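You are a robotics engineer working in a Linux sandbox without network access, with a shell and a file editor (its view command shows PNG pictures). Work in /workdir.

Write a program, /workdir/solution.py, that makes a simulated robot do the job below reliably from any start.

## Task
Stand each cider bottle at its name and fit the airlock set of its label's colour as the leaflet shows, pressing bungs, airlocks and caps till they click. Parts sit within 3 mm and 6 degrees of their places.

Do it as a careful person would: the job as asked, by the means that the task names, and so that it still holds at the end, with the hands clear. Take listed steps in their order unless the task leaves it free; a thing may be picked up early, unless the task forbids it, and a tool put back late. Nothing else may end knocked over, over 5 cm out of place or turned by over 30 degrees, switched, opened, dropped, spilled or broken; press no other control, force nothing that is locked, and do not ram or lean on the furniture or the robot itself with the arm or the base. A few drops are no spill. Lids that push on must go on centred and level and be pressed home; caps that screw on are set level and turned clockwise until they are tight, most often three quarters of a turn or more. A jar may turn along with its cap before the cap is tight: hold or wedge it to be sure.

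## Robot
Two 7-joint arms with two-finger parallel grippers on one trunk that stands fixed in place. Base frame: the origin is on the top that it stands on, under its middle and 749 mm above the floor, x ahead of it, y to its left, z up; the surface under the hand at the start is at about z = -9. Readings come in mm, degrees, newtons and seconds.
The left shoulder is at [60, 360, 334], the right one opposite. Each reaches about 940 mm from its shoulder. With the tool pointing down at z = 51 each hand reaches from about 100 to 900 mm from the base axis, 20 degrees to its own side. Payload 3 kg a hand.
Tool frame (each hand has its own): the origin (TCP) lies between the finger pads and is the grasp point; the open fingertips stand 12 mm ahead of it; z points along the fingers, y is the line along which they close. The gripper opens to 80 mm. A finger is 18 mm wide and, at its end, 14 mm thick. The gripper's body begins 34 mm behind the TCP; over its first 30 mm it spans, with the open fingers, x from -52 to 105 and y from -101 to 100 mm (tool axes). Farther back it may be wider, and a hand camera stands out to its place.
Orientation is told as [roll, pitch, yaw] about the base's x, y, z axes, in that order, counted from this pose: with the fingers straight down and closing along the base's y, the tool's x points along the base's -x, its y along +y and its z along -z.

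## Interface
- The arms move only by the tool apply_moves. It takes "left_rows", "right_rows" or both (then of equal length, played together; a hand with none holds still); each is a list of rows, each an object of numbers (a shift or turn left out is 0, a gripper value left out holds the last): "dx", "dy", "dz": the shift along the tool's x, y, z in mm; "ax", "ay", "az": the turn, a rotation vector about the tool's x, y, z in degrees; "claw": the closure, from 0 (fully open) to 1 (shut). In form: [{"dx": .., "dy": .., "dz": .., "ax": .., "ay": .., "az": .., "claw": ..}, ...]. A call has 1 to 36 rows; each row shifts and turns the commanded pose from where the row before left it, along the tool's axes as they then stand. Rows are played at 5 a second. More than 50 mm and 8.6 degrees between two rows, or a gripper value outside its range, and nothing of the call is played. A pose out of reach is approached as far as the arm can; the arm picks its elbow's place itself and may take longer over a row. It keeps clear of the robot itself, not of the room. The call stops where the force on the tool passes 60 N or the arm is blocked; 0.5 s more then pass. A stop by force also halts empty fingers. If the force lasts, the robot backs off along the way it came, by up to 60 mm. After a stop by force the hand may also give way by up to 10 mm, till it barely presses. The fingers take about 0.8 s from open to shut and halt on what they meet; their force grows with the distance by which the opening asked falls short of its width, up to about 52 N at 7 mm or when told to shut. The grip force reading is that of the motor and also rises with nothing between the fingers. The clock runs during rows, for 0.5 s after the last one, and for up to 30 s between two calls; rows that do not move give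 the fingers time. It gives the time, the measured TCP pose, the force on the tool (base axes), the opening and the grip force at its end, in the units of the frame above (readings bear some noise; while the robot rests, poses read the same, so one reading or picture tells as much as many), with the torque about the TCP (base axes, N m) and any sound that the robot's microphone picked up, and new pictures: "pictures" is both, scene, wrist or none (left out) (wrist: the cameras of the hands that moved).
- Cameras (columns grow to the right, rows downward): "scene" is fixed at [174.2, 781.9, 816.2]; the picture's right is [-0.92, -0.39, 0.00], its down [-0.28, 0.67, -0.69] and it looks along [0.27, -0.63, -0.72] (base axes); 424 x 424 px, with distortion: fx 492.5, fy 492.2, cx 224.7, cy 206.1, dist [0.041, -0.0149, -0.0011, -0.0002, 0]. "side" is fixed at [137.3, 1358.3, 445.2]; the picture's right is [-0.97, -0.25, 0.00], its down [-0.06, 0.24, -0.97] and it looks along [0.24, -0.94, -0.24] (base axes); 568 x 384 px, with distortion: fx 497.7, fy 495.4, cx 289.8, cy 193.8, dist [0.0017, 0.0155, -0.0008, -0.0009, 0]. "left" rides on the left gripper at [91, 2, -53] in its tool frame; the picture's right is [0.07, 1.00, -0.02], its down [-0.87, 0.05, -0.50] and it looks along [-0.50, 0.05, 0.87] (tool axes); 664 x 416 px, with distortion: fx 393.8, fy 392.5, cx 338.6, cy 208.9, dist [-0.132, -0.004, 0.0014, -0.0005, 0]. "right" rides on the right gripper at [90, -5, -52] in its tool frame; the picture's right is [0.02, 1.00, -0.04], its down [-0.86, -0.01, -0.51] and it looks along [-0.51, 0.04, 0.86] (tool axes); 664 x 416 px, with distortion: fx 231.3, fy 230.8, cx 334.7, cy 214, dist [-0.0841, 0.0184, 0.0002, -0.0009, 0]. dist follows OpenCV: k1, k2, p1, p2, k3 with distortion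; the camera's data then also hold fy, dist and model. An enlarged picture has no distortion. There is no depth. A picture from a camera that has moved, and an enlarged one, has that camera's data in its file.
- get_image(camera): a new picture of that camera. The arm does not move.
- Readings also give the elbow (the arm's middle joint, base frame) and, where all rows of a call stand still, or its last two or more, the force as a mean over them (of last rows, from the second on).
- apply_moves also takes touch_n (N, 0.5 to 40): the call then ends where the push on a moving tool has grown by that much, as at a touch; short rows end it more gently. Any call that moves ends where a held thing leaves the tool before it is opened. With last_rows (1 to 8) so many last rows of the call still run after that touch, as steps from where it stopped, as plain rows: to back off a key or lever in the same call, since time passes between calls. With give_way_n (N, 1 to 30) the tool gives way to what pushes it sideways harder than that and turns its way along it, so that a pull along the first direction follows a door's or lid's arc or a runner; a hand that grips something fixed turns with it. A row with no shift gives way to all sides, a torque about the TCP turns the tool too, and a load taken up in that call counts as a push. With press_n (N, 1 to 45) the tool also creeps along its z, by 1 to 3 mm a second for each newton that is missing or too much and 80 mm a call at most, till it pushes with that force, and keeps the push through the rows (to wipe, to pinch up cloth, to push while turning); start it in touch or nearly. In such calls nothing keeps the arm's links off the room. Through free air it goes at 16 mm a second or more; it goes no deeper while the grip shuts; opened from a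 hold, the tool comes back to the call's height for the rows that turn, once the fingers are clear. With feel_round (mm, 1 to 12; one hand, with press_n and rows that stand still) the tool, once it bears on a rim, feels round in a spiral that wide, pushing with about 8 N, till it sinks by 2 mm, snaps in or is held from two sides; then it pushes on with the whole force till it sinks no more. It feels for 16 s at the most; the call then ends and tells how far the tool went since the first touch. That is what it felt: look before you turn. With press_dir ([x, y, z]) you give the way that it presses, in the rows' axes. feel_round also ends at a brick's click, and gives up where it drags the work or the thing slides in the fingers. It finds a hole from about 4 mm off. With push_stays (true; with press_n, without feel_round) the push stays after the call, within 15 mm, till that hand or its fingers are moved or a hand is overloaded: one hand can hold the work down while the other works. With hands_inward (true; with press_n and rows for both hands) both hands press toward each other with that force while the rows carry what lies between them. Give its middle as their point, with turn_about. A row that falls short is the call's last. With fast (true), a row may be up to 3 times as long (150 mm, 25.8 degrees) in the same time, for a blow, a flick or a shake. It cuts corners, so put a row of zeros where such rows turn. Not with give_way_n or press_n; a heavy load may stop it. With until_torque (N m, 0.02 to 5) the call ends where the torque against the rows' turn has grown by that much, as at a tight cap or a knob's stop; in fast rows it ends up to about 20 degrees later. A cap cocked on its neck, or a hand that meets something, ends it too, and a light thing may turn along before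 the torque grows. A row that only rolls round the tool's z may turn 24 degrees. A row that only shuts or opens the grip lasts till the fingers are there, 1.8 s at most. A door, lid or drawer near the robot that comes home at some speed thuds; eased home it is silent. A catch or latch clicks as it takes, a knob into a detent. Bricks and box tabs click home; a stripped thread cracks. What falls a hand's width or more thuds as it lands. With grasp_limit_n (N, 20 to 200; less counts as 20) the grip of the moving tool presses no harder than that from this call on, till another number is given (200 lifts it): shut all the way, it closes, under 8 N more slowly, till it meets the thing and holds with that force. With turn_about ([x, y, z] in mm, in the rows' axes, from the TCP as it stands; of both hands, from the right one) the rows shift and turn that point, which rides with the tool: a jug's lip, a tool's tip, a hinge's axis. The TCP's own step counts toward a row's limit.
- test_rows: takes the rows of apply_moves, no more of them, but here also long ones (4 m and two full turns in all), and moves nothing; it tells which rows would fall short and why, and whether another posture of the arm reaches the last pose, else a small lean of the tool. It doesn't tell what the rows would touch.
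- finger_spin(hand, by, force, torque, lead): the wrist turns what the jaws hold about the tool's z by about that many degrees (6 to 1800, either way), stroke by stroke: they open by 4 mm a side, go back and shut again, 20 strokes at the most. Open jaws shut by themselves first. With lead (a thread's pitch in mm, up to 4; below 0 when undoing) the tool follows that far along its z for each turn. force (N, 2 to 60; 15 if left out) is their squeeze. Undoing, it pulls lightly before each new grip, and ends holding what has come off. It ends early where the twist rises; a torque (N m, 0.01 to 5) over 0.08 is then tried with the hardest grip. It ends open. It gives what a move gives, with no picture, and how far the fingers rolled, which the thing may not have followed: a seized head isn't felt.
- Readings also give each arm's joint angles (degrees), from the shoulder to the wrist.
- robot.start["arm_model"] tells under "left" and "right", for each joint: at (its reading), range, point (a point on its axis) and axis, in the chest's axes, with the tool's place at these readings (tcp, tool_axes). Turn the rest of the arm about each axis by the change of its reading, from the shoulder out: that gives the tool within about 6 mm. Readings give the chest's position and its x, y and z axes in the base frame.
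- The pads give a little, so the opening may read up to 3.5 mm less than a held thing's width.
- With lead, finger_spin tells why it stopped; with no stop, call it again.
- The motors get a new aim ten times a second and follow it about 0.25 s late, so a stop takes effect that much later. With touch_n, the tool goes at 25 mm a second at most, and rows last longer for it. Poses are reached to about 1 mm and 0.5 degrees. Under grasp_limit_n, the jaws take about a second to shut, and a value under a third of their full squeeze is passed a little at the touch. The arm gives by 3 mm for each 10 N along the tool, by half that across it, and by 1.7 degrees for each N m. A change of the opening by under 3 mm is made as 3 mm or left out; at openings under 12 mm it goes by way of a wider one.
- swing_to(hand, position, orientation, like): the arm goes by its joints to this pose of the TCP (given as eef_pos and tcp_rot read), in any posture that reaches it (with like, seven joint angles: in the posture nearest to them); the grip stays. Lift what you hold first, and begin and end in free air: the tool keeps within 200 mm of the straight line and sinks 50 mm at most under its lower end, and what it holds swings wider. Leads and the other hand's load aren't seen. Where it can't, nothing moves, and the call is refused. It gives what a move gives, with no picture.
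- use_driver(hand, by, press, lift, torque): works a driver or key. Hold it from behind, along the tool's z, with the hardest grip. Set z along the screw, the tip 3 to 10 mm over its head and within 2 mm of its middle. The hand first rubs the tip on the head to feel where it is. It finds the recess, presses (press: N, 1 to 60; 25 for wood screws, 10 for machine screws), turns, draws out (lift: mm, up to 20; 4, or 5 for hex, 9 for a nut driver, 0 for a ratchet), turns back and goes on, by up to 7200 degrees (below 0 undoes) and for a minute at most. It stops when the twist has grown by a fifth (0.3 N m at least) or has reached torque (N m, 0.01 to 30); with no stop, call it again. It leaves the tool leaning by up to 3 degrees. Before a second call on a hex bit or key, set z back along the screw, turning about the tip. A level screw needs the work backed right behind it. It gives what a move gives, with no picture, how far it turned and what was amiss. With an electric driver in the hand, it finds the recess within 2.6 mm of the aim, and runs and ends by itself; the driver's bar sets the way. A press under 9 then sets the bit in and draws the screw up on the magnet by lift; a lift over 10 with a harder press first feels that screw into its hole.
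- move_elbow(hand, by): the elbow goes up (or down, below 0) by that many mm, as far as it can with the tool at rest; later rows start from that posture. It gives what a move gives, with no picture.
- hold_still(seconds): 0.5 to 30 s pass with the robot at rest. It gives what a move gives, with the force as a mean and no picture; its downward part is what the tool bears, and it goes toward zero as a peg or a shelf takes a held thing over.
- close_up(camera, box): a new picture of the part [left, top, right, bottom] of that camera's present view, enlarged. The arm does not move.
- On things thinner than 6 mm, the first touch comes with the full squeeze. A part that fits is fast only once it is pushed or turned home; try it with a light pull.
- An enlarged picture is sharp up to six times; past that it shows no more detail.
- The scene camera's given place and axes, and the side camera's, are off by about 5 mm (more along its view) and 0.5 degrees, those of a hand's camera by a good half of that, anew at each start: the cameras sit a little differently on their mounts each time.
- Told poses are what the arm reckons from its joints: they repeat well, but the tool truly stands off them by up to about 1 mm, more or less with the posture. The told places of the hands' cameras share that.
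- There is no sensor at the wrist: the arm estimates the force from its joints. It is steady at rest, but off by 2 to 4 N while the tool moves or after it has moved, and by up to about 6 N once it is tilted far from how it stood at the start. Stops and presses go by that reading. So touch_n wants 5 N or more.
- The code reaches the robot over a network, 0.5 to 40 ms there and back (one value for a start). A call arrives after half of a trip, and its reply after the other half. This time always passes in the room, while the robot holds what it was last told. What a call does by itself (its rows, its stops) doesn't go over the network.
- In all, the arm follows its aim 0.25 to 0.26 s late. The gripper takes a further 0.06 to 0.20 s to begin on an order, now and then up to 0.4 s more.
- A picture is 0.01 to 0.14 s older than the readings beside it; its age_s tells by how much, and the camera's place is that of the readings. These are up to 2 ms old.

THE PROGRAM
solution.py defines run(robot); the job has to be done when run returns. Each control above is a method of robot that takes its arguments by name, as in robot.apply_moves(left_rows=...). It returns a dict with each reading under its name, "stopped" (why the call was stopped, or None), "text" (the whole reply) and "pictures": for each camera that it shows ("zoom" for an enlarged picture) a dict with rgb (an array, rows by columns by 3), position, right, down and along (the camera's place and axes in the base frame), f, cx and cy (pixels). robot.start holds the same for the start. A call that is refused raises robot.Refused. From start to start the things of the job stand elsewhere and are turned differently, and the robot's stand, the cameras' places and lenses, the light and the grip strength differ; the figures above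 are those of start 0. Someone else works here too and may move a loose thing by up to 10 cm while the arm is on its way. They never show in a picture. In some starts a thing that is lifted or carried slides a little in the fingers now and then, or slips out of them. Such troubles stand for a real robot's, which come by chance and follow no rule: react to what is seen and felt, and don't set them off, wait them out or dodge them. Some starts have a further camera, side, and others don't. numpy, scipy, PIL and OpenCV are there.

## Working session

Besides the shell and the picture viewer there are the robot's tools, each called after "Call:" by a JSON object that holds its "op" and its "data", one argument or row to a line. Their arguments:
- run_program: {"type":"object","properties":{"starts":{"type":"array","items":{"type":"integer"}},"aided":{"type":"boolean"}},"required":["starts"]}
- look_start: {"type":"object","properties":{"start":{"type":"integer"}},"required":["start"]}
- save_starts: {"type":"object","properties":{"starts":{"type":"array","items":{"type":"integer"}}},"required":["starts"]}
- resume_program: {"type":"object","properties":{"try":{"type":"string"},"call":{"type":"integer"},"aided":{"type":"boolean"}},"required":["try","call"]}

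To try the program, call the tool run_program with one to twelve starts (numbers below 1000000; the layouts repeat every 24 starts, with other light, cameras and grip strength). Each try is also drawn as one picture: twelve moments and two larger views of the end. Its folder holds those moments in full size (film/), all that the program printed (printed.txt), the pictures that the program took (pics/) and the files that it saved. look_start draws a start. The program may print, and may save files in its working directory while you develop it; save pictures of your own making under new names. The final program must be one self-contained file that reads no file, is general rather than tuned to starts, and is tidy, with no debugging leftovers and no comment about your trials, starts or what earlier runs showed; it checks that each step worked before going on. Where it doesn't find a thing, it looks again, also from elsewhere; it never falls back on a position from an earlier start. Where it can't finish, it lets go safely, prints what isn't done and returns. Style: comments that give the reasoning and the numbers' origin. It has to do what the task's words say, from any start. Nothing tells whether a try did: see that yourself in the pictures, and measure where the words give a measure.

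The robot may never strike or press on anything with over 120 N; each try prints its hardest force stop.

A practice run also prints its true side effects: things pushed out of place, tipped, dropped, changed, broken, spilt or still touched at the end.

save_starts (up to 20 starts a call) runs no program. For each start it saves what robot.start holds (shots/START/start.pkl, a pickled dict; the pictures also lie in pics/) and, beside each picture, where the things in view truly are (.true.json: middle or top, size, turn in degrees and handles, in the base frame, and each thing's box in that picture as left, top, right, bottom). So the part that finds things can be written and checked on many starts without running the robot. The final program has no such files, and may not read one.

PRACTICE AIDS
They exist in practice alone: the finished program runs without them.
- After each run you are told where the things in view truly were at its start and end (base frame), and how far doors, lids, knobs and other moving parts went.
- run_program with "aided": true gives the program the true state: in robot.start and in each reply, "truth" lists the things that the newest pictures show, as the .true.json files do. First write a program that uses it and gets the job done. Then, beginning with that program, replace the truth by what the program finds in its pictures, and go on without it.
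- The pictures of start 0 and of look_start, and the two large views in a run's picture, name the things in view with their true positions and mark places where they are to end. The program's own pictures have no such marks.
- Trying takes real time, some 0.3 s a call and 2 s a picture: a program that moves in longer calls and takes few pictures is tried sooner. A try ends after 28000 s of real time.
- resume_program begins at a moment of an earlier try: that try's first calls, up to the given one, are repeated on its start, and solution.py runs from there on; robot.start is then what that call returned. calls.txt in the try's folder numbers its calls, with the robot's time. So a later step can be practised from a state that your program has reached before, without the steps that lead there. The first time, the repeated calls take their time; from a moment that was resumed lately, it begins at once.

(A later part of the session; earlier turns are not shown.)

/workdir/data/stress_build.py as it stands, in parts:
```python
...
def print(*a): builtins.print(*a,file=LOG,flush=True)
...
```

```bash
cd /workdir && wc -l src/* && cat src/80_job.py
```

```text
    17 src/00_head.py
   119 src/10_geometry.py
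   157 src/20_arm.py
   103 src/30_picture.py
   210 src/35_things.py
   131 src/40_fit.py
   132 src/45_room.py
   206 src/50_find.py
   287 src/60_hand.py
   148 src/65_survey.py
   251 src/70_plan.py
   465 src/80_job.py
  2226 total

# ---------------------------------------------------------------------------------------------
# The job
# ---------------------------------------------------------------------------------------------

STEPS = ("bottle", "bung", "airlock", "bell", "cap")  # in the leaflet's order
GRIP_FORCES = {"bottle": 200, "bung": 25, "airlock": 30, "bell": 20, "cap": 20}  # rubber and thin plastic give
PUSH_OPENINGS = {"bung": 0, "airlock": 16, "cap": 0}  # what clicks; the tips have to straddle the open cup
LEAST_AGREEMENT = 0.45  # opaque parts give 0.8 to 1, clear ones 0.55 or more, wrong things under 0.4
# In its seat, an airlock shows little but its clear cup; a bare rim gives up to 0.5 for the bung or cap that it lacks.
SEATED_AGREEMENTS = {"bottle": 0.45, "bung": 0.7, "airlock": 0.35, "bell": 0.45, "cap": 0.7}
PATIENCE = 14  # attempts at one part before it is given up


class Job:
    def __init__(self, robot):
        self.room = Room()
        self.hands = left, right = Hand("left", robot, self.room), Hand("right", robot, self.room)
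        left.other, right.other = right, left
        self.setbacks = (Trouble, robot.Refused)
        self.wells = {}
        self.stacks = {colour: [] for colour in COLOURS}
        self.station = None  # the last one that a hand was sent to
        self.misses = 0  # of the seat, with the present grip
        self.clung = False  # whether what was last let go stayed on a finger

    @property
    def fitted(self):
        return [part for stack in self.stacks.values() for part in stack]

    # ----- knowing where things are

    def look_round(self):
        """Map the table, calibrate both cameras on the caddy, find the parts and read the names."""
        room = self.room
        room.parts, room.caddy, room.rack = [], None, None
        for hand in self.hands:
            hand.rise(420 - hand.place[2])  # above what has not been seen yet
            hand.open(0)
            hand.camera_error = np.zeros(6)
        points, views = survey(self.hands)
        room.map_table(points)
        room.caddy, _ = find_block(room, views, CADDY_SIZE, 0.97)
        room.map_clutter(points)
        near = [picture for hand in self.hands[::-1] for picture in calibration_views(hand, room.caddy)]
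        room.caddy, errors, agreement = calibrate(room.caddy, near + nearest_views(views, room.caddy.top, len(views)))
        note("calibrated", (room.caddy, errors, near), room.caddy, errors, round(agreement, 2), len(near))
        if agreement < 0.85:  # it is 0.98 or more unless the caddy has moved between the views
            raise Trouble("the views of the caddy do not agree")
        room.table = room.caddy.at(-CADDY_SIZE * UP)[2]
        for hand, error in zip(self.hands, errors):
            hand.camera_error = error
        views, near = ([picture.corrected(errors[picture.hand]) for picture in some] for some in (views, near))
        rack, agreement = find_block(room, views, RACK_SIZE, room.caddy.scale)
        room.rack = rack if agreement > 0.55 else None
        note("rack", None, room.rack, round(agreement, 2))
        found = {}
        for kinds in (("bottle",), PUSH_OPENINGS, ("bell",)):  # large ones first, so that none is taken for a small one
            wanted = [Part(kind, "white" if kind == "bell" else colour, room.caddy.top, UP, room.caddy.scale)
                      for kind in kinds for colour in COLOURS]
            room.parts += wanted
            found |= find_parts(room, views, wanted)
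        note("found", room.parts, [round(float(found.get(part, 0)), 2) for part in room.parts])
        room.map_clutter(points)
        for part in room.parts:
            if found.get(part, 0) < 0.45:  # most come out at 0.6 or more: look at the others from nearer
                with suppress(*self.setbacks):
                    self.search(part)
        self.wells = read_names(self.hands, near)

    def search(self, part):
        """Look for a part: from three sides round where it was last seen, then all over the table."""
        room, part.state = self.room, "missing"
        last = np.append(part.middle[:2], room.table)
        elsewhere = level_grid([(130, -520), (650, 520)], 260, room.table).reshape(-1, 3)
        elsewhere = sorted(elsewhere, key=lambda spot: np.linalg.norm(spot - last))
        pictures, examined = [], []
        for number, spot in enumerate(3 * [last] + elsewhere):
            ways = offsets((330, 420), (22, 36), 180 + 120 * number + np.arange(-60, 61, 30))
            with suppress(Trouble):
                pictures.append(look_from(self.hands, spot, ways).look(spot + np.outer((-160, 160), X + Y)))
            # Opaque parts come out at 0.7 to 1, clear ones at 0.3 or more. Doubtful finds wait for more views.
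            for score, pose in strays(room, pictures[-3:], part, spot):
                fresh = all(np.linalg.norm(pose.core - core) > 15 for core in examined)
                if score > (0.5 if number < 2 else 0.22) and fresh and len(examined) < 2 * len(pictures):
                    note("search", (pictures[-1], pose), str(part), number, round(score, 2), pose.middle, pose.axis)
                    examined.append(pose.core)
                    if self.examine(part, pose):
                        return
        raise Trouble(f"the {part} is nowhere to be seen")

    def examine(self, part, guess):
        """Look closely from three sides at what may be the part; if it is, note how it rests."""
        pictures = []
        for azimuth in (180, 60, -60):
            ways = offsets((200, 280, 360), (25, 35, 45), azimuth + np.arange(-40, 41, 20))
            with suppress(Trouble):
                hand = look_from(self.hands, guess.core, ways, dislike=ways[:, 2] / 60)
                pictures.append(hand.look(guess.core + np.vstack([np.eye(3), -np.eye(3)]) * (0.7 * guess.length + 25)))
        if not pictures:
            return False
        agreement, pose = any_pose(guess, pictures)
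        note("examine", (pictures, guess, pose), str(part), len(pictures), round(agreement, 2), pose.middle, pose.axis)
        if agreement > LEAST_AGREEMENT and self.room.is_vacant(pose, shoving=agreement > 0.6):
            for shoved in self.room.in_place_of(pose):
                shoved.state = "missing"
            part.foot, part.axis, part.state = pose.foot, pose.axis, "loose"
        return part.state == "loose"

    def sight(self, hand, part):
        """Measure a resting part from close by; gives whether it is there."""
        picture = hand.look(part.surroundings(12)).without(hand.loads)
        starts = [part] + [replace(part, foot=part.foot + shift) for shift in 7 * circle(UP, 60)]
        pose, agreement = best_fit(starts, picture, np.diag([3, 3, 0.4]), 5 * UP[None])
        note("measure", (picture, part, pose), str(part), pose.middle - part.middle, 0, round(agreement, 2))
        there = agreement > (SEATED_AGREEMENTS[part.kind] if part.state == "fitted" else LEAST_AGREEMENT)
        if there:
            part.foot, part.axis = pose.foot, pose.axis
        return there

    def sight_below(self, hand, part):
        """Sight while hovering. With the camera right over the fingers they are in the way, so the hand draws back."""
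        place, back = hand.place, hand.place - 45 * hand.axes[:, 2]
        if hand.axes[2, 0] < 0.55 or hand.travel_gaps(hand.arm.follow(hand.posture[None], back, hand.axes))[0] < 10:
            return self.sight(hand, part)
        hand.move(back)
        hand.rest()
        there = self.sight(hand, part)
        hand.move(place)
        return there

    def inspect(self, part, colour):
        """Look at a fitted part from other sides; if it is not there, it has to be found and fitted anew."""
        for azimuth in (90, -90):
            ways = offsets((170, 240), (20, 35), self.room.caddy.yaw + azimuth + np.arange(-60, 61, 30))
            if self.sight(look_from(self.hands, part.top, ways, self.stacks[colour]), part):
                return
        for lost in self.stacks[colour][STEPS.index(part.kind):]:
            lost.state, lost.home = "missing", False
            self.stacks[colour].remove(lost)
        raise Trouble(f"the {part} is not at its seat")

    def sight_caddy(self, hand):
        """Follow the caddy if it has been nudged; gives whether it may be there."""
        picture = hand.look().without(hand.loads + self.fitted)
        if points_in_view(self.room.caddy, picture) < 40:  # about one well's rim
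            return True  # a hand that comes from the side looks over it, and touch has to tell
        caddy, agreement = fit_block(self.room.caddy, [picture], (5, 3, 2))
        note("caddy", (picture, caddy), caddy.top - self.room.caddy.top, round(agreement, 2))
        # One view past the bottle may be 4 mm off, and feeling round finds the well from that far.
        if agreement > 0.75 and np.linalg.norm(caddy.top - self.room.caddy.top) > 4:
            self.move_caddy(caddy)
        return agreement > 0.75

    def search_caddy(self):
        """Look from both sides for where the caddy stands now, up to 10 cm from where it was."""
        old, pictures = self.room.caddy, []
        for azimuth in (90, -90):
            ways = offsets((420, 480), (10, 25), old.yaw + azimuth + np.arange(-60, 61, 30))
            pictures.append(look_from(self.hands, old.top, ways, self.room.things).look().without(self.fitted))
        caddy, agreement = fit_block(old, pictures, (10, 6, 4, 3))
        if agreement < 0.85:
            shifts = level_grid([(-100, -100), (100, 100)], 20).reshape(-1, 3)
            caddy, agreement = max((fit_block(replace(old, top=old.top + shift), pictures, (18, 12, 8, 5, 3))
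                                    for shift in shifts), key=lambda fit: fit[1])
        note("search caddy", (pictures[0], caddy), caddy.top - old.top, round(agreement, 2))
        if agreement > 0.6 and np.linalg.norm(caddy.top - old.top) > 1.5:
            self.move_caddy(caddy)

    def move_caddy(self, caddy):
        for part in self.fitted:
            part.foot = self.room.caddy.take_along(caddy, part.foot)
        self.room.caddy = caddy

    def sight_load(self, hand):
        """Measure how the part lies in the fingers; it may have slid down or swung about the jaws' line."""
        load, jaws = hand.load, hand.axes[:, 1]
        soft = load.kind != "bottle" and abs(load.axis[1]) < 0.7
        squash = Y * soft * max(1 - (hand.opening + 0.7) / grip_width(load), 0)  # the pads give by 0.7 mm
        expected = replace(load, squash=squash).carried(hand.place, hand.axes)
        depth = min((load.top - PAD_MIDDLE) @ load.axis + np.abs(load.axis) @ PAD_HALF, GRIP_DEPTHS[load.kind])
        plumb = angle_about(jaws, expected.axis, UP)
        for swings in ([], np.arange(min(plumb, 0) - 24, max(plumb, 0) + 25, 8)):
            starts = [expected.turned(turn(jaws, swing), hand.place).carried(-slide * UP, np.eye(3))
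                      for swing in (0.0, *swings) for slide in np.arange(0, max(depth - 2, 1), 6)]
            picture = hand.look(np.vstack([start.surroundings(12) for start in starts]))
            pose, agreement = best_fit(starts, picture, np.diag([1.5, 0.6, 2]) @ hand.axes.T,
                                       np.array([3 * jaws, np.cross(jaws, expected.axis)]))
            if agreement > (LEAST_AGREEMENT if load.kind == "bung" else 0.75):  # squeezed flat, a bung hardly swings
                break
        note("load", (picture, expected, pose, hand.place, hand.axes, hand.opening), str(pose), (pose.middle - expected.middle) @ hand.axes, round(angle_between(pose.axis, expected.axis), 1), round(agreement, 2))
        if agreement > LEAST_AGREEMENT:
            hand.load = pose.seen_from(hand.place, hand.axes)

    def support(self, colour):
        """The part that takes the next one; None while that is the caddy."""
        return next((part for part in self.stacks[colour][::-1] if part.kind != "bell"), None)

    def seat(self, part, colour):
        """The part as it is to end up."""
        below = self.support(colour)
        mouth = below.top if below else self.room.caddy.at(self.wells[colour] * WELL_PITCH * X)
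        return replace(part, foot=mouth - SUNK[part.kind] * part.scale * UP, axis=UP)

    def release_pose(self, part, colour):
        """Where the hand lets the part go: at its seat, but the fingers cannot follow a bell into the cup."""
        seat = self.seat(part, colour)
        if part.kind == "bell":
            seat.foot = seat.foot + UP * ((SUNK["bell"] + GRIP_DEPTHS["bell"]) * part.scale - part.length + 2)
        return seat

    # ----- handling

    def hover(self, station):
        if station.cost == np.inf:
            raise Trouble("the hand has no room there")
        self.station, hand = station, station.hand
        hand.other.park()
        if not hand.load:
            hand.open(station.opening)
        hand.swing(station.posture)
        hand.rest()
        return hand

    def take(self, station):
        hand, part = self.hover(station), station.part
        if not self.sight_below(hand, part):
            part.state = "missing"
            raise Trouble(f"the {part} is not where it was")
        place, axes = pose_for(part, station.held, station.axes)
        place[2] += lift_needed(place, axes, station.opening, self.room)
        hand.move(place + station.way, axes)
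        touched = hand.move(place, axes, step=8, touch_n=12)
        if np.linalg.norm(hand.place - place) > 3:
            part.state = "missing" if touched else "loose"
            raise Trouble(f"the hand did not get down to the {part}")
        hand.play([{"claw": 1}], grasp_limit_n=GRIP_FORCES[part.kind])
        load = part.seen_from(hand.place, hand.axes)
        hand.load = replace(load, foot=np.where(Y, station.held.foot, load.foot),  # centred by the jaws
                            axis=unit(np.where(Y, station.held.axis, load.axis)))
        part.state, self.misses = "held", 0
        hand.rise(station.way[2], station.way)
        if part.kind == "bottle" and part.lying:  # its weight may swing it down: lift it clear, and see
            hand.rise(part.length - HOVER + 20)
            hand.rest()
            self.sight_load(hand)

    def carry(self, pose, skip):
        """Hover with the load over this pose. If it has slid, the hand needs another station."""
        hand = self.station.hand
        for _ in range(3):
            self.hover(find_station(hand, pose, hand.load, skip))
            self.sight_load(hand)
            if np.linalg.norm(hand.load.foot - self.station.held.foot) < 6:
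                break
        return hand

    def let_go(self, hand, pose):
        """Open and rise; then feel with the jaws whether the part has clung to a pad and come along."""
        part, load, height, width = self.room.held, hand.load, hand.place[2], hand.opening
        part.foot, part.axis, part.state, hand.load = pose.foot, pose.axis, pose.state, None
        hand.open(grip_width(load) + 11)
        if self.clung:
            hand.move(hand.place - 8 * UP, step=3, touch_n=20)  # strips it off against what it rests on
        hand.rise(height + HOVER - hand.place[2])
        hand.open(width - 10)
        self.clung = hand.opening > width - 5
        if self.clung:
            part.state, part.home, hand.load = "held", False, load
            raise Trouble(f"the {part} clings to a finger")

    def set_down(self, pose):
        hand = self.carry(pose, [])
        place, axes = pose_for(pose, hand.load, self.station.axes)
        hand.move(place + 15 * UP, axes, step=10)
        hand.move(place - 3 * UP, axes, step=2, touch_n=6)
        self.let_go(hand, pose)

    def put_aside(self):
        """Set down what is held at a free spot: as it would rest, or failing that as it hangs."""
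        hand, part = self.station.hand, self.room.held
        hanging = replace(hand.loads[0], state="missing")
        lowest = min(hanging.spheres()[0], key=lambda point: point[2]) - 2 * UP
        poses = [(pose, 0) for pose in waiting_poses(self.room, part)]
        poses += [(hanging.carried(spot - lowest, np.eye(3)), AWKWARD) for spot in free_spots(self.room, part)]
        if not poses:
            raise Trouble(f"there is no free spot for the {part}")
        self.set_down(min(poses, key=lambda pair: find_station(hand, pair[0], hand.load, []).cost + pair[1])[0])

    def put_below(self):
        """The last resort: lower what is held until it touches something, and leave it there."""
        hand = self.station.hand
        hand.move(np.append(hand.place[:2], self.room.table), step=5, touch_n=6)
        self.let_go(hand, replace(hand.loads[0], state="loose"))

    def fetch(self, part, colour):
        """Take the part with a grip that suits its seat, or else move it or a neighbour so that one will."""
        goal = self.release_pose(part, colour)
        for trim, grips in ((0, table_grips), (5, table_grips), (10, rough_grips), (15, rough_grips)):
            self.room.trim = trim
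            station, stopover = plan_fetch(self.hands, part, goal, self.stacks[colour], grips)
            if station.cost < np.inf:
                break
        else:
            part.attempts += 3  # it is hardly worth many more
            self.search(part)  # but it may lie otherwise than it seemed to
            raise Trouble(f"no hand can get at the {part} and bring it to its place")
        note("plan", None, str(station.part), station.hand.name, round(station.cost, 1), round(np.degrees(np.arcsin(-station.held.axis[0]))), stopover and stopover.middle)
        self.take(station)
        if stopover:
            self.set_down(replace(stopover, state="missing") if grips is rough_grips else stopover)

    def insert(self, part, colour):
        self.misses += 1
        hand, support = self.carry(self.release_pose(part, colour), self.stacks[colour]), self.support(colour)
        if not (self.sight_below(hand, support) if support else self.sight_caddy(hand)):
            raise Trouble(f"the {support or 'caddy'} is not seen where it was")
        place, axes = pose_for(self.release_pose(part, colour), hand.load, self.station.axes)
        hand.heard = ""
        hand.move(place + (min(SUNK[part.kind], 24) + 6) * UP, axes, step=8, touch_n=12)
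        touched = hand.move(place - {"bottle": 5, "bell": 0}.get(part.kind, 12) * UP, axes, step=3, touch_n=8)
        note("touch", None, hand.place - place)
        # In its seat a part is stopped up to 3 mm short of home; on the rim, by nearly the seat's whole depth.
        on_rim = place[2] + np.clip(SUNK[part.kind] / 2, 5, 10)
        if hand.place[2] > on_rim:
            hand.play([{}] * 5, press_n=10, feel_round=4, press_dir=(-UP @ hand.axes).tolist())
            note("FELT", None, hand.place - place)
        part.home = "snap" in hand.heard and part.kind in PUSH_OPENINGS
        if not part.home and (hand.place[2] > on_rim or not (touched or part.kind == "bell")):
            raise Trouble(f"the {part} did not find its seat")
        self.let_go(hand, replace(self.seat(part, colour), state="fitted"))
        self.stacks[colour].append(part)
        if part.kind not in PUSH_OPENINGS:
            hand.rest()
            part.home = self.sight_below(hand, part)
        note("done", None, str(part), "home" if part.home else "-")

    def press_home(self, part, colour):
        """Press on the part's top with the fingertips until it clicks."""
        stations = [(find_station(hand, part, held, self.stacks[colour], PUSH_OPENINGS[part.kind]), cost)
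                    for held, cost in pushes(part) for hand in self.hands]
        station, _ = min(stations, key=lambda pair: pair[0].cost + pair[1] + (pair[0].hand is not self.station.hand))
        hand = self.hover(station)
        if not self.sight_below(hand, part):
            self.inspect(part, colour)
            self.hover(station)
        place, axes = pose_for(part, station.held, station.axes)
        hand.heard = ""
        hand.move(place + 14 * UP, axes, step=10, touch_n=12)
        hand.move(place - 5 * UP, axes, step=3, touch_n=8)
        note("top touch", None, hand.place - place)
        part.home = hand.press()
        hand.rise(HOVER)
        if not part.home:
            raise Trouble(f"the {part} did not click")

    # ----- the course of the work

    def due(self):
        """The parts of the earliest step that is still open, each with the colour of its bottle."""
        tasks = []
        # The middle one first: the outer ones can still be reached from the caddy's ends.
        for colour in sorted(COLOURS, key=lambda colour: abs(self.wells[colour])):
            stack = self.stacks[colour]
            parts = [part for part in stack if not part.home] or [
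                part for part in self.room.parts
                if STEPS.index(part.kind) == len(stack) and part.colour in (colour, "white") and part.state != "fitted"]
            tasks += [(part, colour) for part in parts if part.attempts < PATIENCE]
        step = min((part.kind for part, _ in tasks), key=STEPS.index, default=None)
        return [(part, colour) for part, colour in tasks if part.kind == step]

    def choose(self, tasks):
        """What has been begun, else the first that is easy: taking that one away may make room for the others."""
        for part, colour in tasks:
            if part.state != "loose":
                return part, colour
        for part, colour in tasks:
            takes = ways_to_take(self.hands, part, final_grips, [])
            if best_take(takes, self.release_pose(part, colour), self.stacks[colour]).cost < 0.8 * AWKWARD:
                return part, colour
        return min(tasks, key=lambda task: task[0].attempts)

    def advance(self, part, colour):
        """Bring the part home, from whatever state it and the hands are in."""
        if self.room.held and (self.room.held is not part or self.misses >= 2):
            self.put_aside()
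            self.search_caddy()
            if self.support(colour):
                self.inspect(self.support(colour), colour)
        # A part whose place is not known could be knocked over. Finding one may show that it has shoved another.
        for lost in 2 * self.room.parts:
            if lost.state == "missing" and (lost is part or not lost.attempts):
                lost.attempts += 2  # a search in vain is long, and counts for more
                self.search(lost)
                lost.attempts -= 2
        if part.state == "loose":
            self.fetch(part, colour)
        if part.state == "held":
            self.insert(part, colour)
        if part.state == "fitted" and not part.home:
            if part.kind in PUSH_OPENINGS:
                self.press_home(part, colour)
            else:
                self.inspect(part, colour)
                part.home = True

    def back_off(self):
        """After a setback: note a lost load, get the hand into free air, and shun the station that failed."""
        if self.station:
            hand = self.station.hand
            hand.letdowns.append((self.station.place, self.station.axes))
            with suppress(*self.setbacks):
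                hand.rest()
            if np.linalg.norm(hand.place - self.station.place) < HOVER:
                with suppress(*self.setbacks):
                    hand.rise((self.station.place + self.station.way - hand.place)[2], self.station.way)

    def work(self):
        for _ in range(3):
            try:
                self.look_round()
                break
            except self.setbacks as setback:
                print(f"Looking round: {setback}.")
        while self.wells and (tasks := self.due()):
            part, colour = self.choose(tasks)
            try:
                self.advance(part, colour)
            except self.setbacks as setback:
                print(f"Setback with the {part}: {setback}.")
                self.back_off()
            part.attempts += 1

    def review(self):
        """A last look at the top of each stack, which is out of place if anything under it has been disturbed."""
        for colour, stack in self.stacks.items():
            try:
                if stack:
                    self.inspect(self.support(colour), colour)
            except self.setbacks as setback:
                print(f"Last look: {setback}.")

    def stand_clear(self):
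        """Let go of what is held, take both hands away and tell what is left undone."""
        for way in 3 * [self.put_aside] + [self.put_below]:
            if self.room.held:
                self.back_off()
            if self.room.held:
                with suppress(*self.setbacks):
                    way()
        for hand in 2 * self.hands:
            with suppress(*self.setbacks):
                hand.park()
        for colour, stack in self.stacks.items():
            undone = STEPS[sum(part.home for part in stack):]
            print(f"{CIDERS[colour].title()}: " + (f"not done: {', '.join(undone)}." if undone else "done."))


def run(robot):
    job = Job(robot)
    try:
        job.work()
        job.review()
    finally:
        job.stand_clear()
```

```bash
cd /workdir && cat tools/build.py tools/final.py | head -90; cat tools/tile.py | head -40; ls runs/056_start7041/pics | grep png | tr '\n' ' ' | cut -c1-7000
```

```text
import glob,sys
s=''.join(open(f).read() for f in sorted(glob.glob('/workdir/src/*.py')))
s=s.rstrip('\n')+'\n'
open('/workdir/tools/sol.py','w').write(s)
for f in sys.argv[1:]: s+='\n\n'+open(f).read()
open('/workdir/solution.py','w').write(s)
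compile(s,'solution.py','exec')
import glob,re,ast,sys
s=''.join(open(f).read() for f in sorted(glob.glob('/workdir/src/*.py')))
s=''.join(l for l in s.splitlines(True) if not l.strip().startswith('note('))
s=re.sub(r'\n+(# -{20,}\n# [^\n]*\n# -{20,})',r'\n\n\n\1',s);s=re.sub(r'\n{4,}','\n\n\n',s).rstrip('\n')+'\n'
open('/workdir/solution.py','w').write(s)
t=ast.parse(s)
for i,l in enumerate(s.splitlines(),1):
    if len(l)>120: print('long',i,len(l),l.strip()[:60])
for f in ast.walk(t):
    if isinstance(f,ast.FunctionDef):
        st={n.id for n in ast.walk(f) if isinstance(n,ast.Name) and isinstance(n.ctx,ast.Store)}|{a.arg for a in f.args.args}
        ld={n.id for n in ast.walk(f) if isinstance(n,ast.Name) and isinstance(n.ctx,ast.Load)}
        if st-ld-{'_','self'}: print('unused in',f.name,st-ld-{'_','self'})
for w in set(re.findall(r'(?:def|class) (\w+)',s)+re.findall(r'\b[A-Z_]{3,}\b',s)):
    if len(re.findall(r'\b'+w+r'\b',s))<2 and not w.startswith('__'): print('once',w)
print(len(s.splitlines()),'lines')
import sys,cv2,numpy as np,os
out=sys.argv[1];n=int(sys.argv[2]);k=float(sys.argv[3]);fs=sys.argv[4:]
ims=[]
for f in fs:
    im=cv2.imread(f)
    if k!=1: im=cv2.resize(im,None,fx=k,fy=k,interpolation=cv2.INTER_AREA if k<1 else cv2.INTER_CUBIC)
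    cv2.putText(im,os.path.basename(f)[:-4],(4,14),0,0.5,(255,0,255),1); ims.append(im)
h=max(i.shape[0] for i in ims);w=max(i.shape[1] for i in ims)
R=(len(ims)+n-1)//n
M=np.zeros((R*h,n*w,3),np.uint8)
for i,im in enumerate(ims): M[i//n*h:i//n*h+im.shape[0],i%n*w:i%n*w+im.shape[1]]=im
cv2.imwrite(out,M)
000_left.png 000_right.png 000_scene.png 000_side.png 016_left.png 019_left.png 022_left.png 026_left.png 027_zoom.png 033_left.png 036_left.png 037_zoom.png 040_left.png 044_left.png 049_left.png 052_left.png 053_zoom.png 060_left.png 064_left.png 065_zoom.png 078_right.png 081_right.png 085_right.png 088_right.png 089_zoom.png 096_right.png 1006_zoom.png 1007_zoom.png 100_right.png 1016_zoom.png 1017_zoom.png 101_zoom.png 1034_zoom.png 1045_left.png 1048_left.png 104_right.png 1052_zoom.png 1062_zoom.png 1076_zoom.png 1077_zoom.png 107_right.png 1090_zoom.png 1091_zoom.png 1107_zoom.png 1118_left.png 1121_left.png 1125_zoom.png 1129_zoom.png 112_right.png 1135_zoom.png 1146_zoom.png 1151_zoom.png 1158_zoom.png 115_right.png 1167_zoom.png 116_zoom.png 1171_zoom.png 1175_zoom.png 1178_zoom.png 1181_zoom.png 1185_zoom.png 1191_zoom.png 1196_zoom.png 1201_zoom.png 1207_zoom.png 1214_zoom.png 1220_zoom.png 122_right.png 1234_zoom.png 1239_zoom.png 1249_zoom.png 1258_zoom.png 1266_zoom.png 126_right.png 1273_zoom.png 127_zoom.png 1282_zoom.png 1294_zoom.png 1306_zoom.png 1321_zoom.png 1326_zoom.png 132_right.png 1330_zoom.png 1334_zoom.png 1338_zoom.png 1343_zoom.png 1350_zoom.png 1354_zoom.png 1360_zoom.png 1367_zoom.png 1371_zoom.png 1376_zoom.png 137_right.png 1381_zoom.png 1386_zoom.png 1391_zoom.png 1399_zoom.png 1407_zoom.png 1416_zoom.png 141_right.png 1425_zoom.png 1430_zoom.png 1437_zoom.png 1446_zoom.png 1450_zoom.png 1454_zoom.png 1458_zoom.png 1461_zoom.png 1465_zoom.png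 1470_zoom.png 1476_zoom.png 147_right.png 1481_zoom.png 1487_zoom.png 1494_zoom.png 1500_zoom.png 1514_zoom.png 1519_zoom.png 1527_zoom.png 1538_zoom.png 153_right.png 1545_zoom.png 1552_zoom.png 1561_zoom.png 1574_zoom.png 157_right.png 1586_zoom.png 1600_zoom.png 1605_zoom.png 1609_zoom.png 1614_zoom.png 1618_zoom.png 161_right.png 1623_zoom.png 1630_zoom.png 1634_zoom.png 1640_zoom.png 1647_zoom.png 1651_zoom.png 1656_zoom.png 165_right.png 1661_zoom.png 1665_zoom.png 1670_zoom.png 1679_zoom.png 1687_zoom.png 1697_zoom.png 1706_zoom.png 1711_zoom.png 1719_zoom.png 1728_zoom.png 1732_zoom.png 1736_zoom.png 1739_zoom.png 1742_zoom.png 1746_zoom.png 1751_zoom.png 1756_zoom.png 1761_zoom.png 1767_zoom.png 1774_zoom.png 1781_zoom.png 1795_zoom.png 1800_zoom.png 1808_zoom.png 1817_zoom.png 1825_zoom.png 1831_zoom.png 183_left.png 1840_zoom.png 1852_zoom.png 1863_zoom.png 1878_zoom.png 187_left.png 1883_zoom.png 1887_zoom.png 1891_zoom.png 1895_zoom.png 1900_zoom.png 1907_zoom.png 1911_zoom.png 1917_zoom.png 191_left.png 1924_zoom.png 1928_zoom.png 1933_zoom.png 1938_zoom.png 1942_zoom.png 1947_zoom.png 1953_zoom.png 1957_zoom.png 1962_zoom.png 1970_zoom.png 1979_zoom.png 1988_zoom.png 198_left.png 1996_zoom.png 2002_zoom.png 2009_zoom.png 2018_zoom.png 2022_zoom.png 2026_zoom.png 2029_zoom.png 2032_zoom.png 2036_zoom.png 2040_zoom.png 204_left.png 2050_zoom.png 2059_zoom.png 2065_zoom.png 2070_zoom.png 2075_zoom.png 2083_zoom.png 208_left.png 2090_zoom.png 2096_zoom.png 2110_zoom.png 2115_zoom.png 2123_zoom.png 212_left.png 2132_zoom.png 2140_zoom.png 2146_zoom.png 2155_zoom.png 2167_zoom.png 2178_zoom.png 217_left.png 2193_zoom.png 2198_zoom.png 2202_zoom.png 2206_zoom.png 2210_zoom.png 2215_zoom.png 2222_zoom.png 2226_zoom.png 222_zoom.png 2232_zoom.png 2239_zoom.png 2243_zoom.png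 2248_zoom.png 2253_zoom.png 2257_zoom.png 2262_zoom.png 226_zoom.png 2270_zoom.png 2278_zoom.png 2287_zoom.png 2297_zoom.png 2303_zoom.png 230_zoom.png 2310_zoom.png 2320_zoom.png 2324_zoom.png 2328_zoom.png 2331_zoom.png 2334_zoom.png 2338_zoom.png 2342_zoom.png 234_zoom.png 2353_zoom.png 2363_zoom.png 2369_zoom.png 2375_zoom.png 237_zoom.png 2380_zoom.png 2386_zoom.png 2393_zoom.png 2399_zoom.png 2413_zoom.png 2418_zoom.png 2427_zoom.png 242_zoom.png 2437_zoom.png 2444_zoom.png 2451_zoom.png 2460_zoom.png 2472_zoom.png 2482_zoom.png 2494_zoom.png 2497_zoom.png 2503_zoom.png 2507_zoom.png 2511_zoom.png 2515_zoom.png 2520_zoom.png 2526_zoom.png 2530_zoom.png 2535_zoom.png 2541_zoom.png 2545_zoom.png 2551_zoom.png 2559_zoom.png 2563_zoom.png 2568_zoom.png 2576_zoom.png 2584_zoom.png 2598_zoom.png 2610_zoom.png 2611_zoom.png 2620_zoom.png 2642_zoom.png 2658_zoom.png 2659_zoom.png 2677_zoom.png 2697_zoom.png 2700_zoom.png 2703_zoom.png 2706_zoom.png 272_zoom.png 283_zoom.png 284_right.png 292_zoom.png 302_zoom.png 317_zoom.png 323_zoom.png 344_zoom.png 349_zoom.png 374_zoom.png 383_zoom.png 384_right.png 392_zoom.png 408_zoom.png 423_zoom.png 424_left.png 432_zoom.png 440_zoom.png 452_zoom.png 456_zoom.png 460_zoom.png 467_zoom.png 476_zoom.png 487_zoom.png 488_zoom.png 499_zoom.png 525_zoom.png 537_zoom.png 538_zoom.png 549_zoom.png 565_zoom.png 578_zoom.png 579_zoom.png 589_zoom.png 615_zoom.png 626_zoom.png 627_zoom.png 640_zoom.png 669_zoom.png 685_zoom.png 686_zoom.png 698_zoom.png 733_zoom.png 743_zoom.png 744_zoom.png 754_zoom.png 788_zoom.png 800_zoom.png 801_zoom.png 809_zoom.png 818_zoom.png 831_zoom.png 832_zoom.png 839_zoom.png 859_zoom.png 869_zoom.png 870_zoom.png 878_zoom.png 879_zoom.png 883_zoom.png 884_zoom.png 885_zoom.png 899_zoom.png 900_zoom.png 905_zoom.png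 906_zoom.png 919_left.png 922_left.png 925_zoom.png 929_zoom.png 950_zoom.png 957_zoom.png 961_zoom.png 988_zoom.png 
```

```bash
cd /workdir && P=runs/056_start7041/pics; python3 tools/tile.py view/a.png 5 0.5 $(for n in 818 831 832 839 859 869 870 878 879 883 884 885 899 900 905 906 925 929 950 957; do echo $P/${n}_zoom.png; done); python3 -c "
import cv2;print(cv2.imread('/workdir/view/a.png').shape)"
```

```text
(832, 1660, 3)
```

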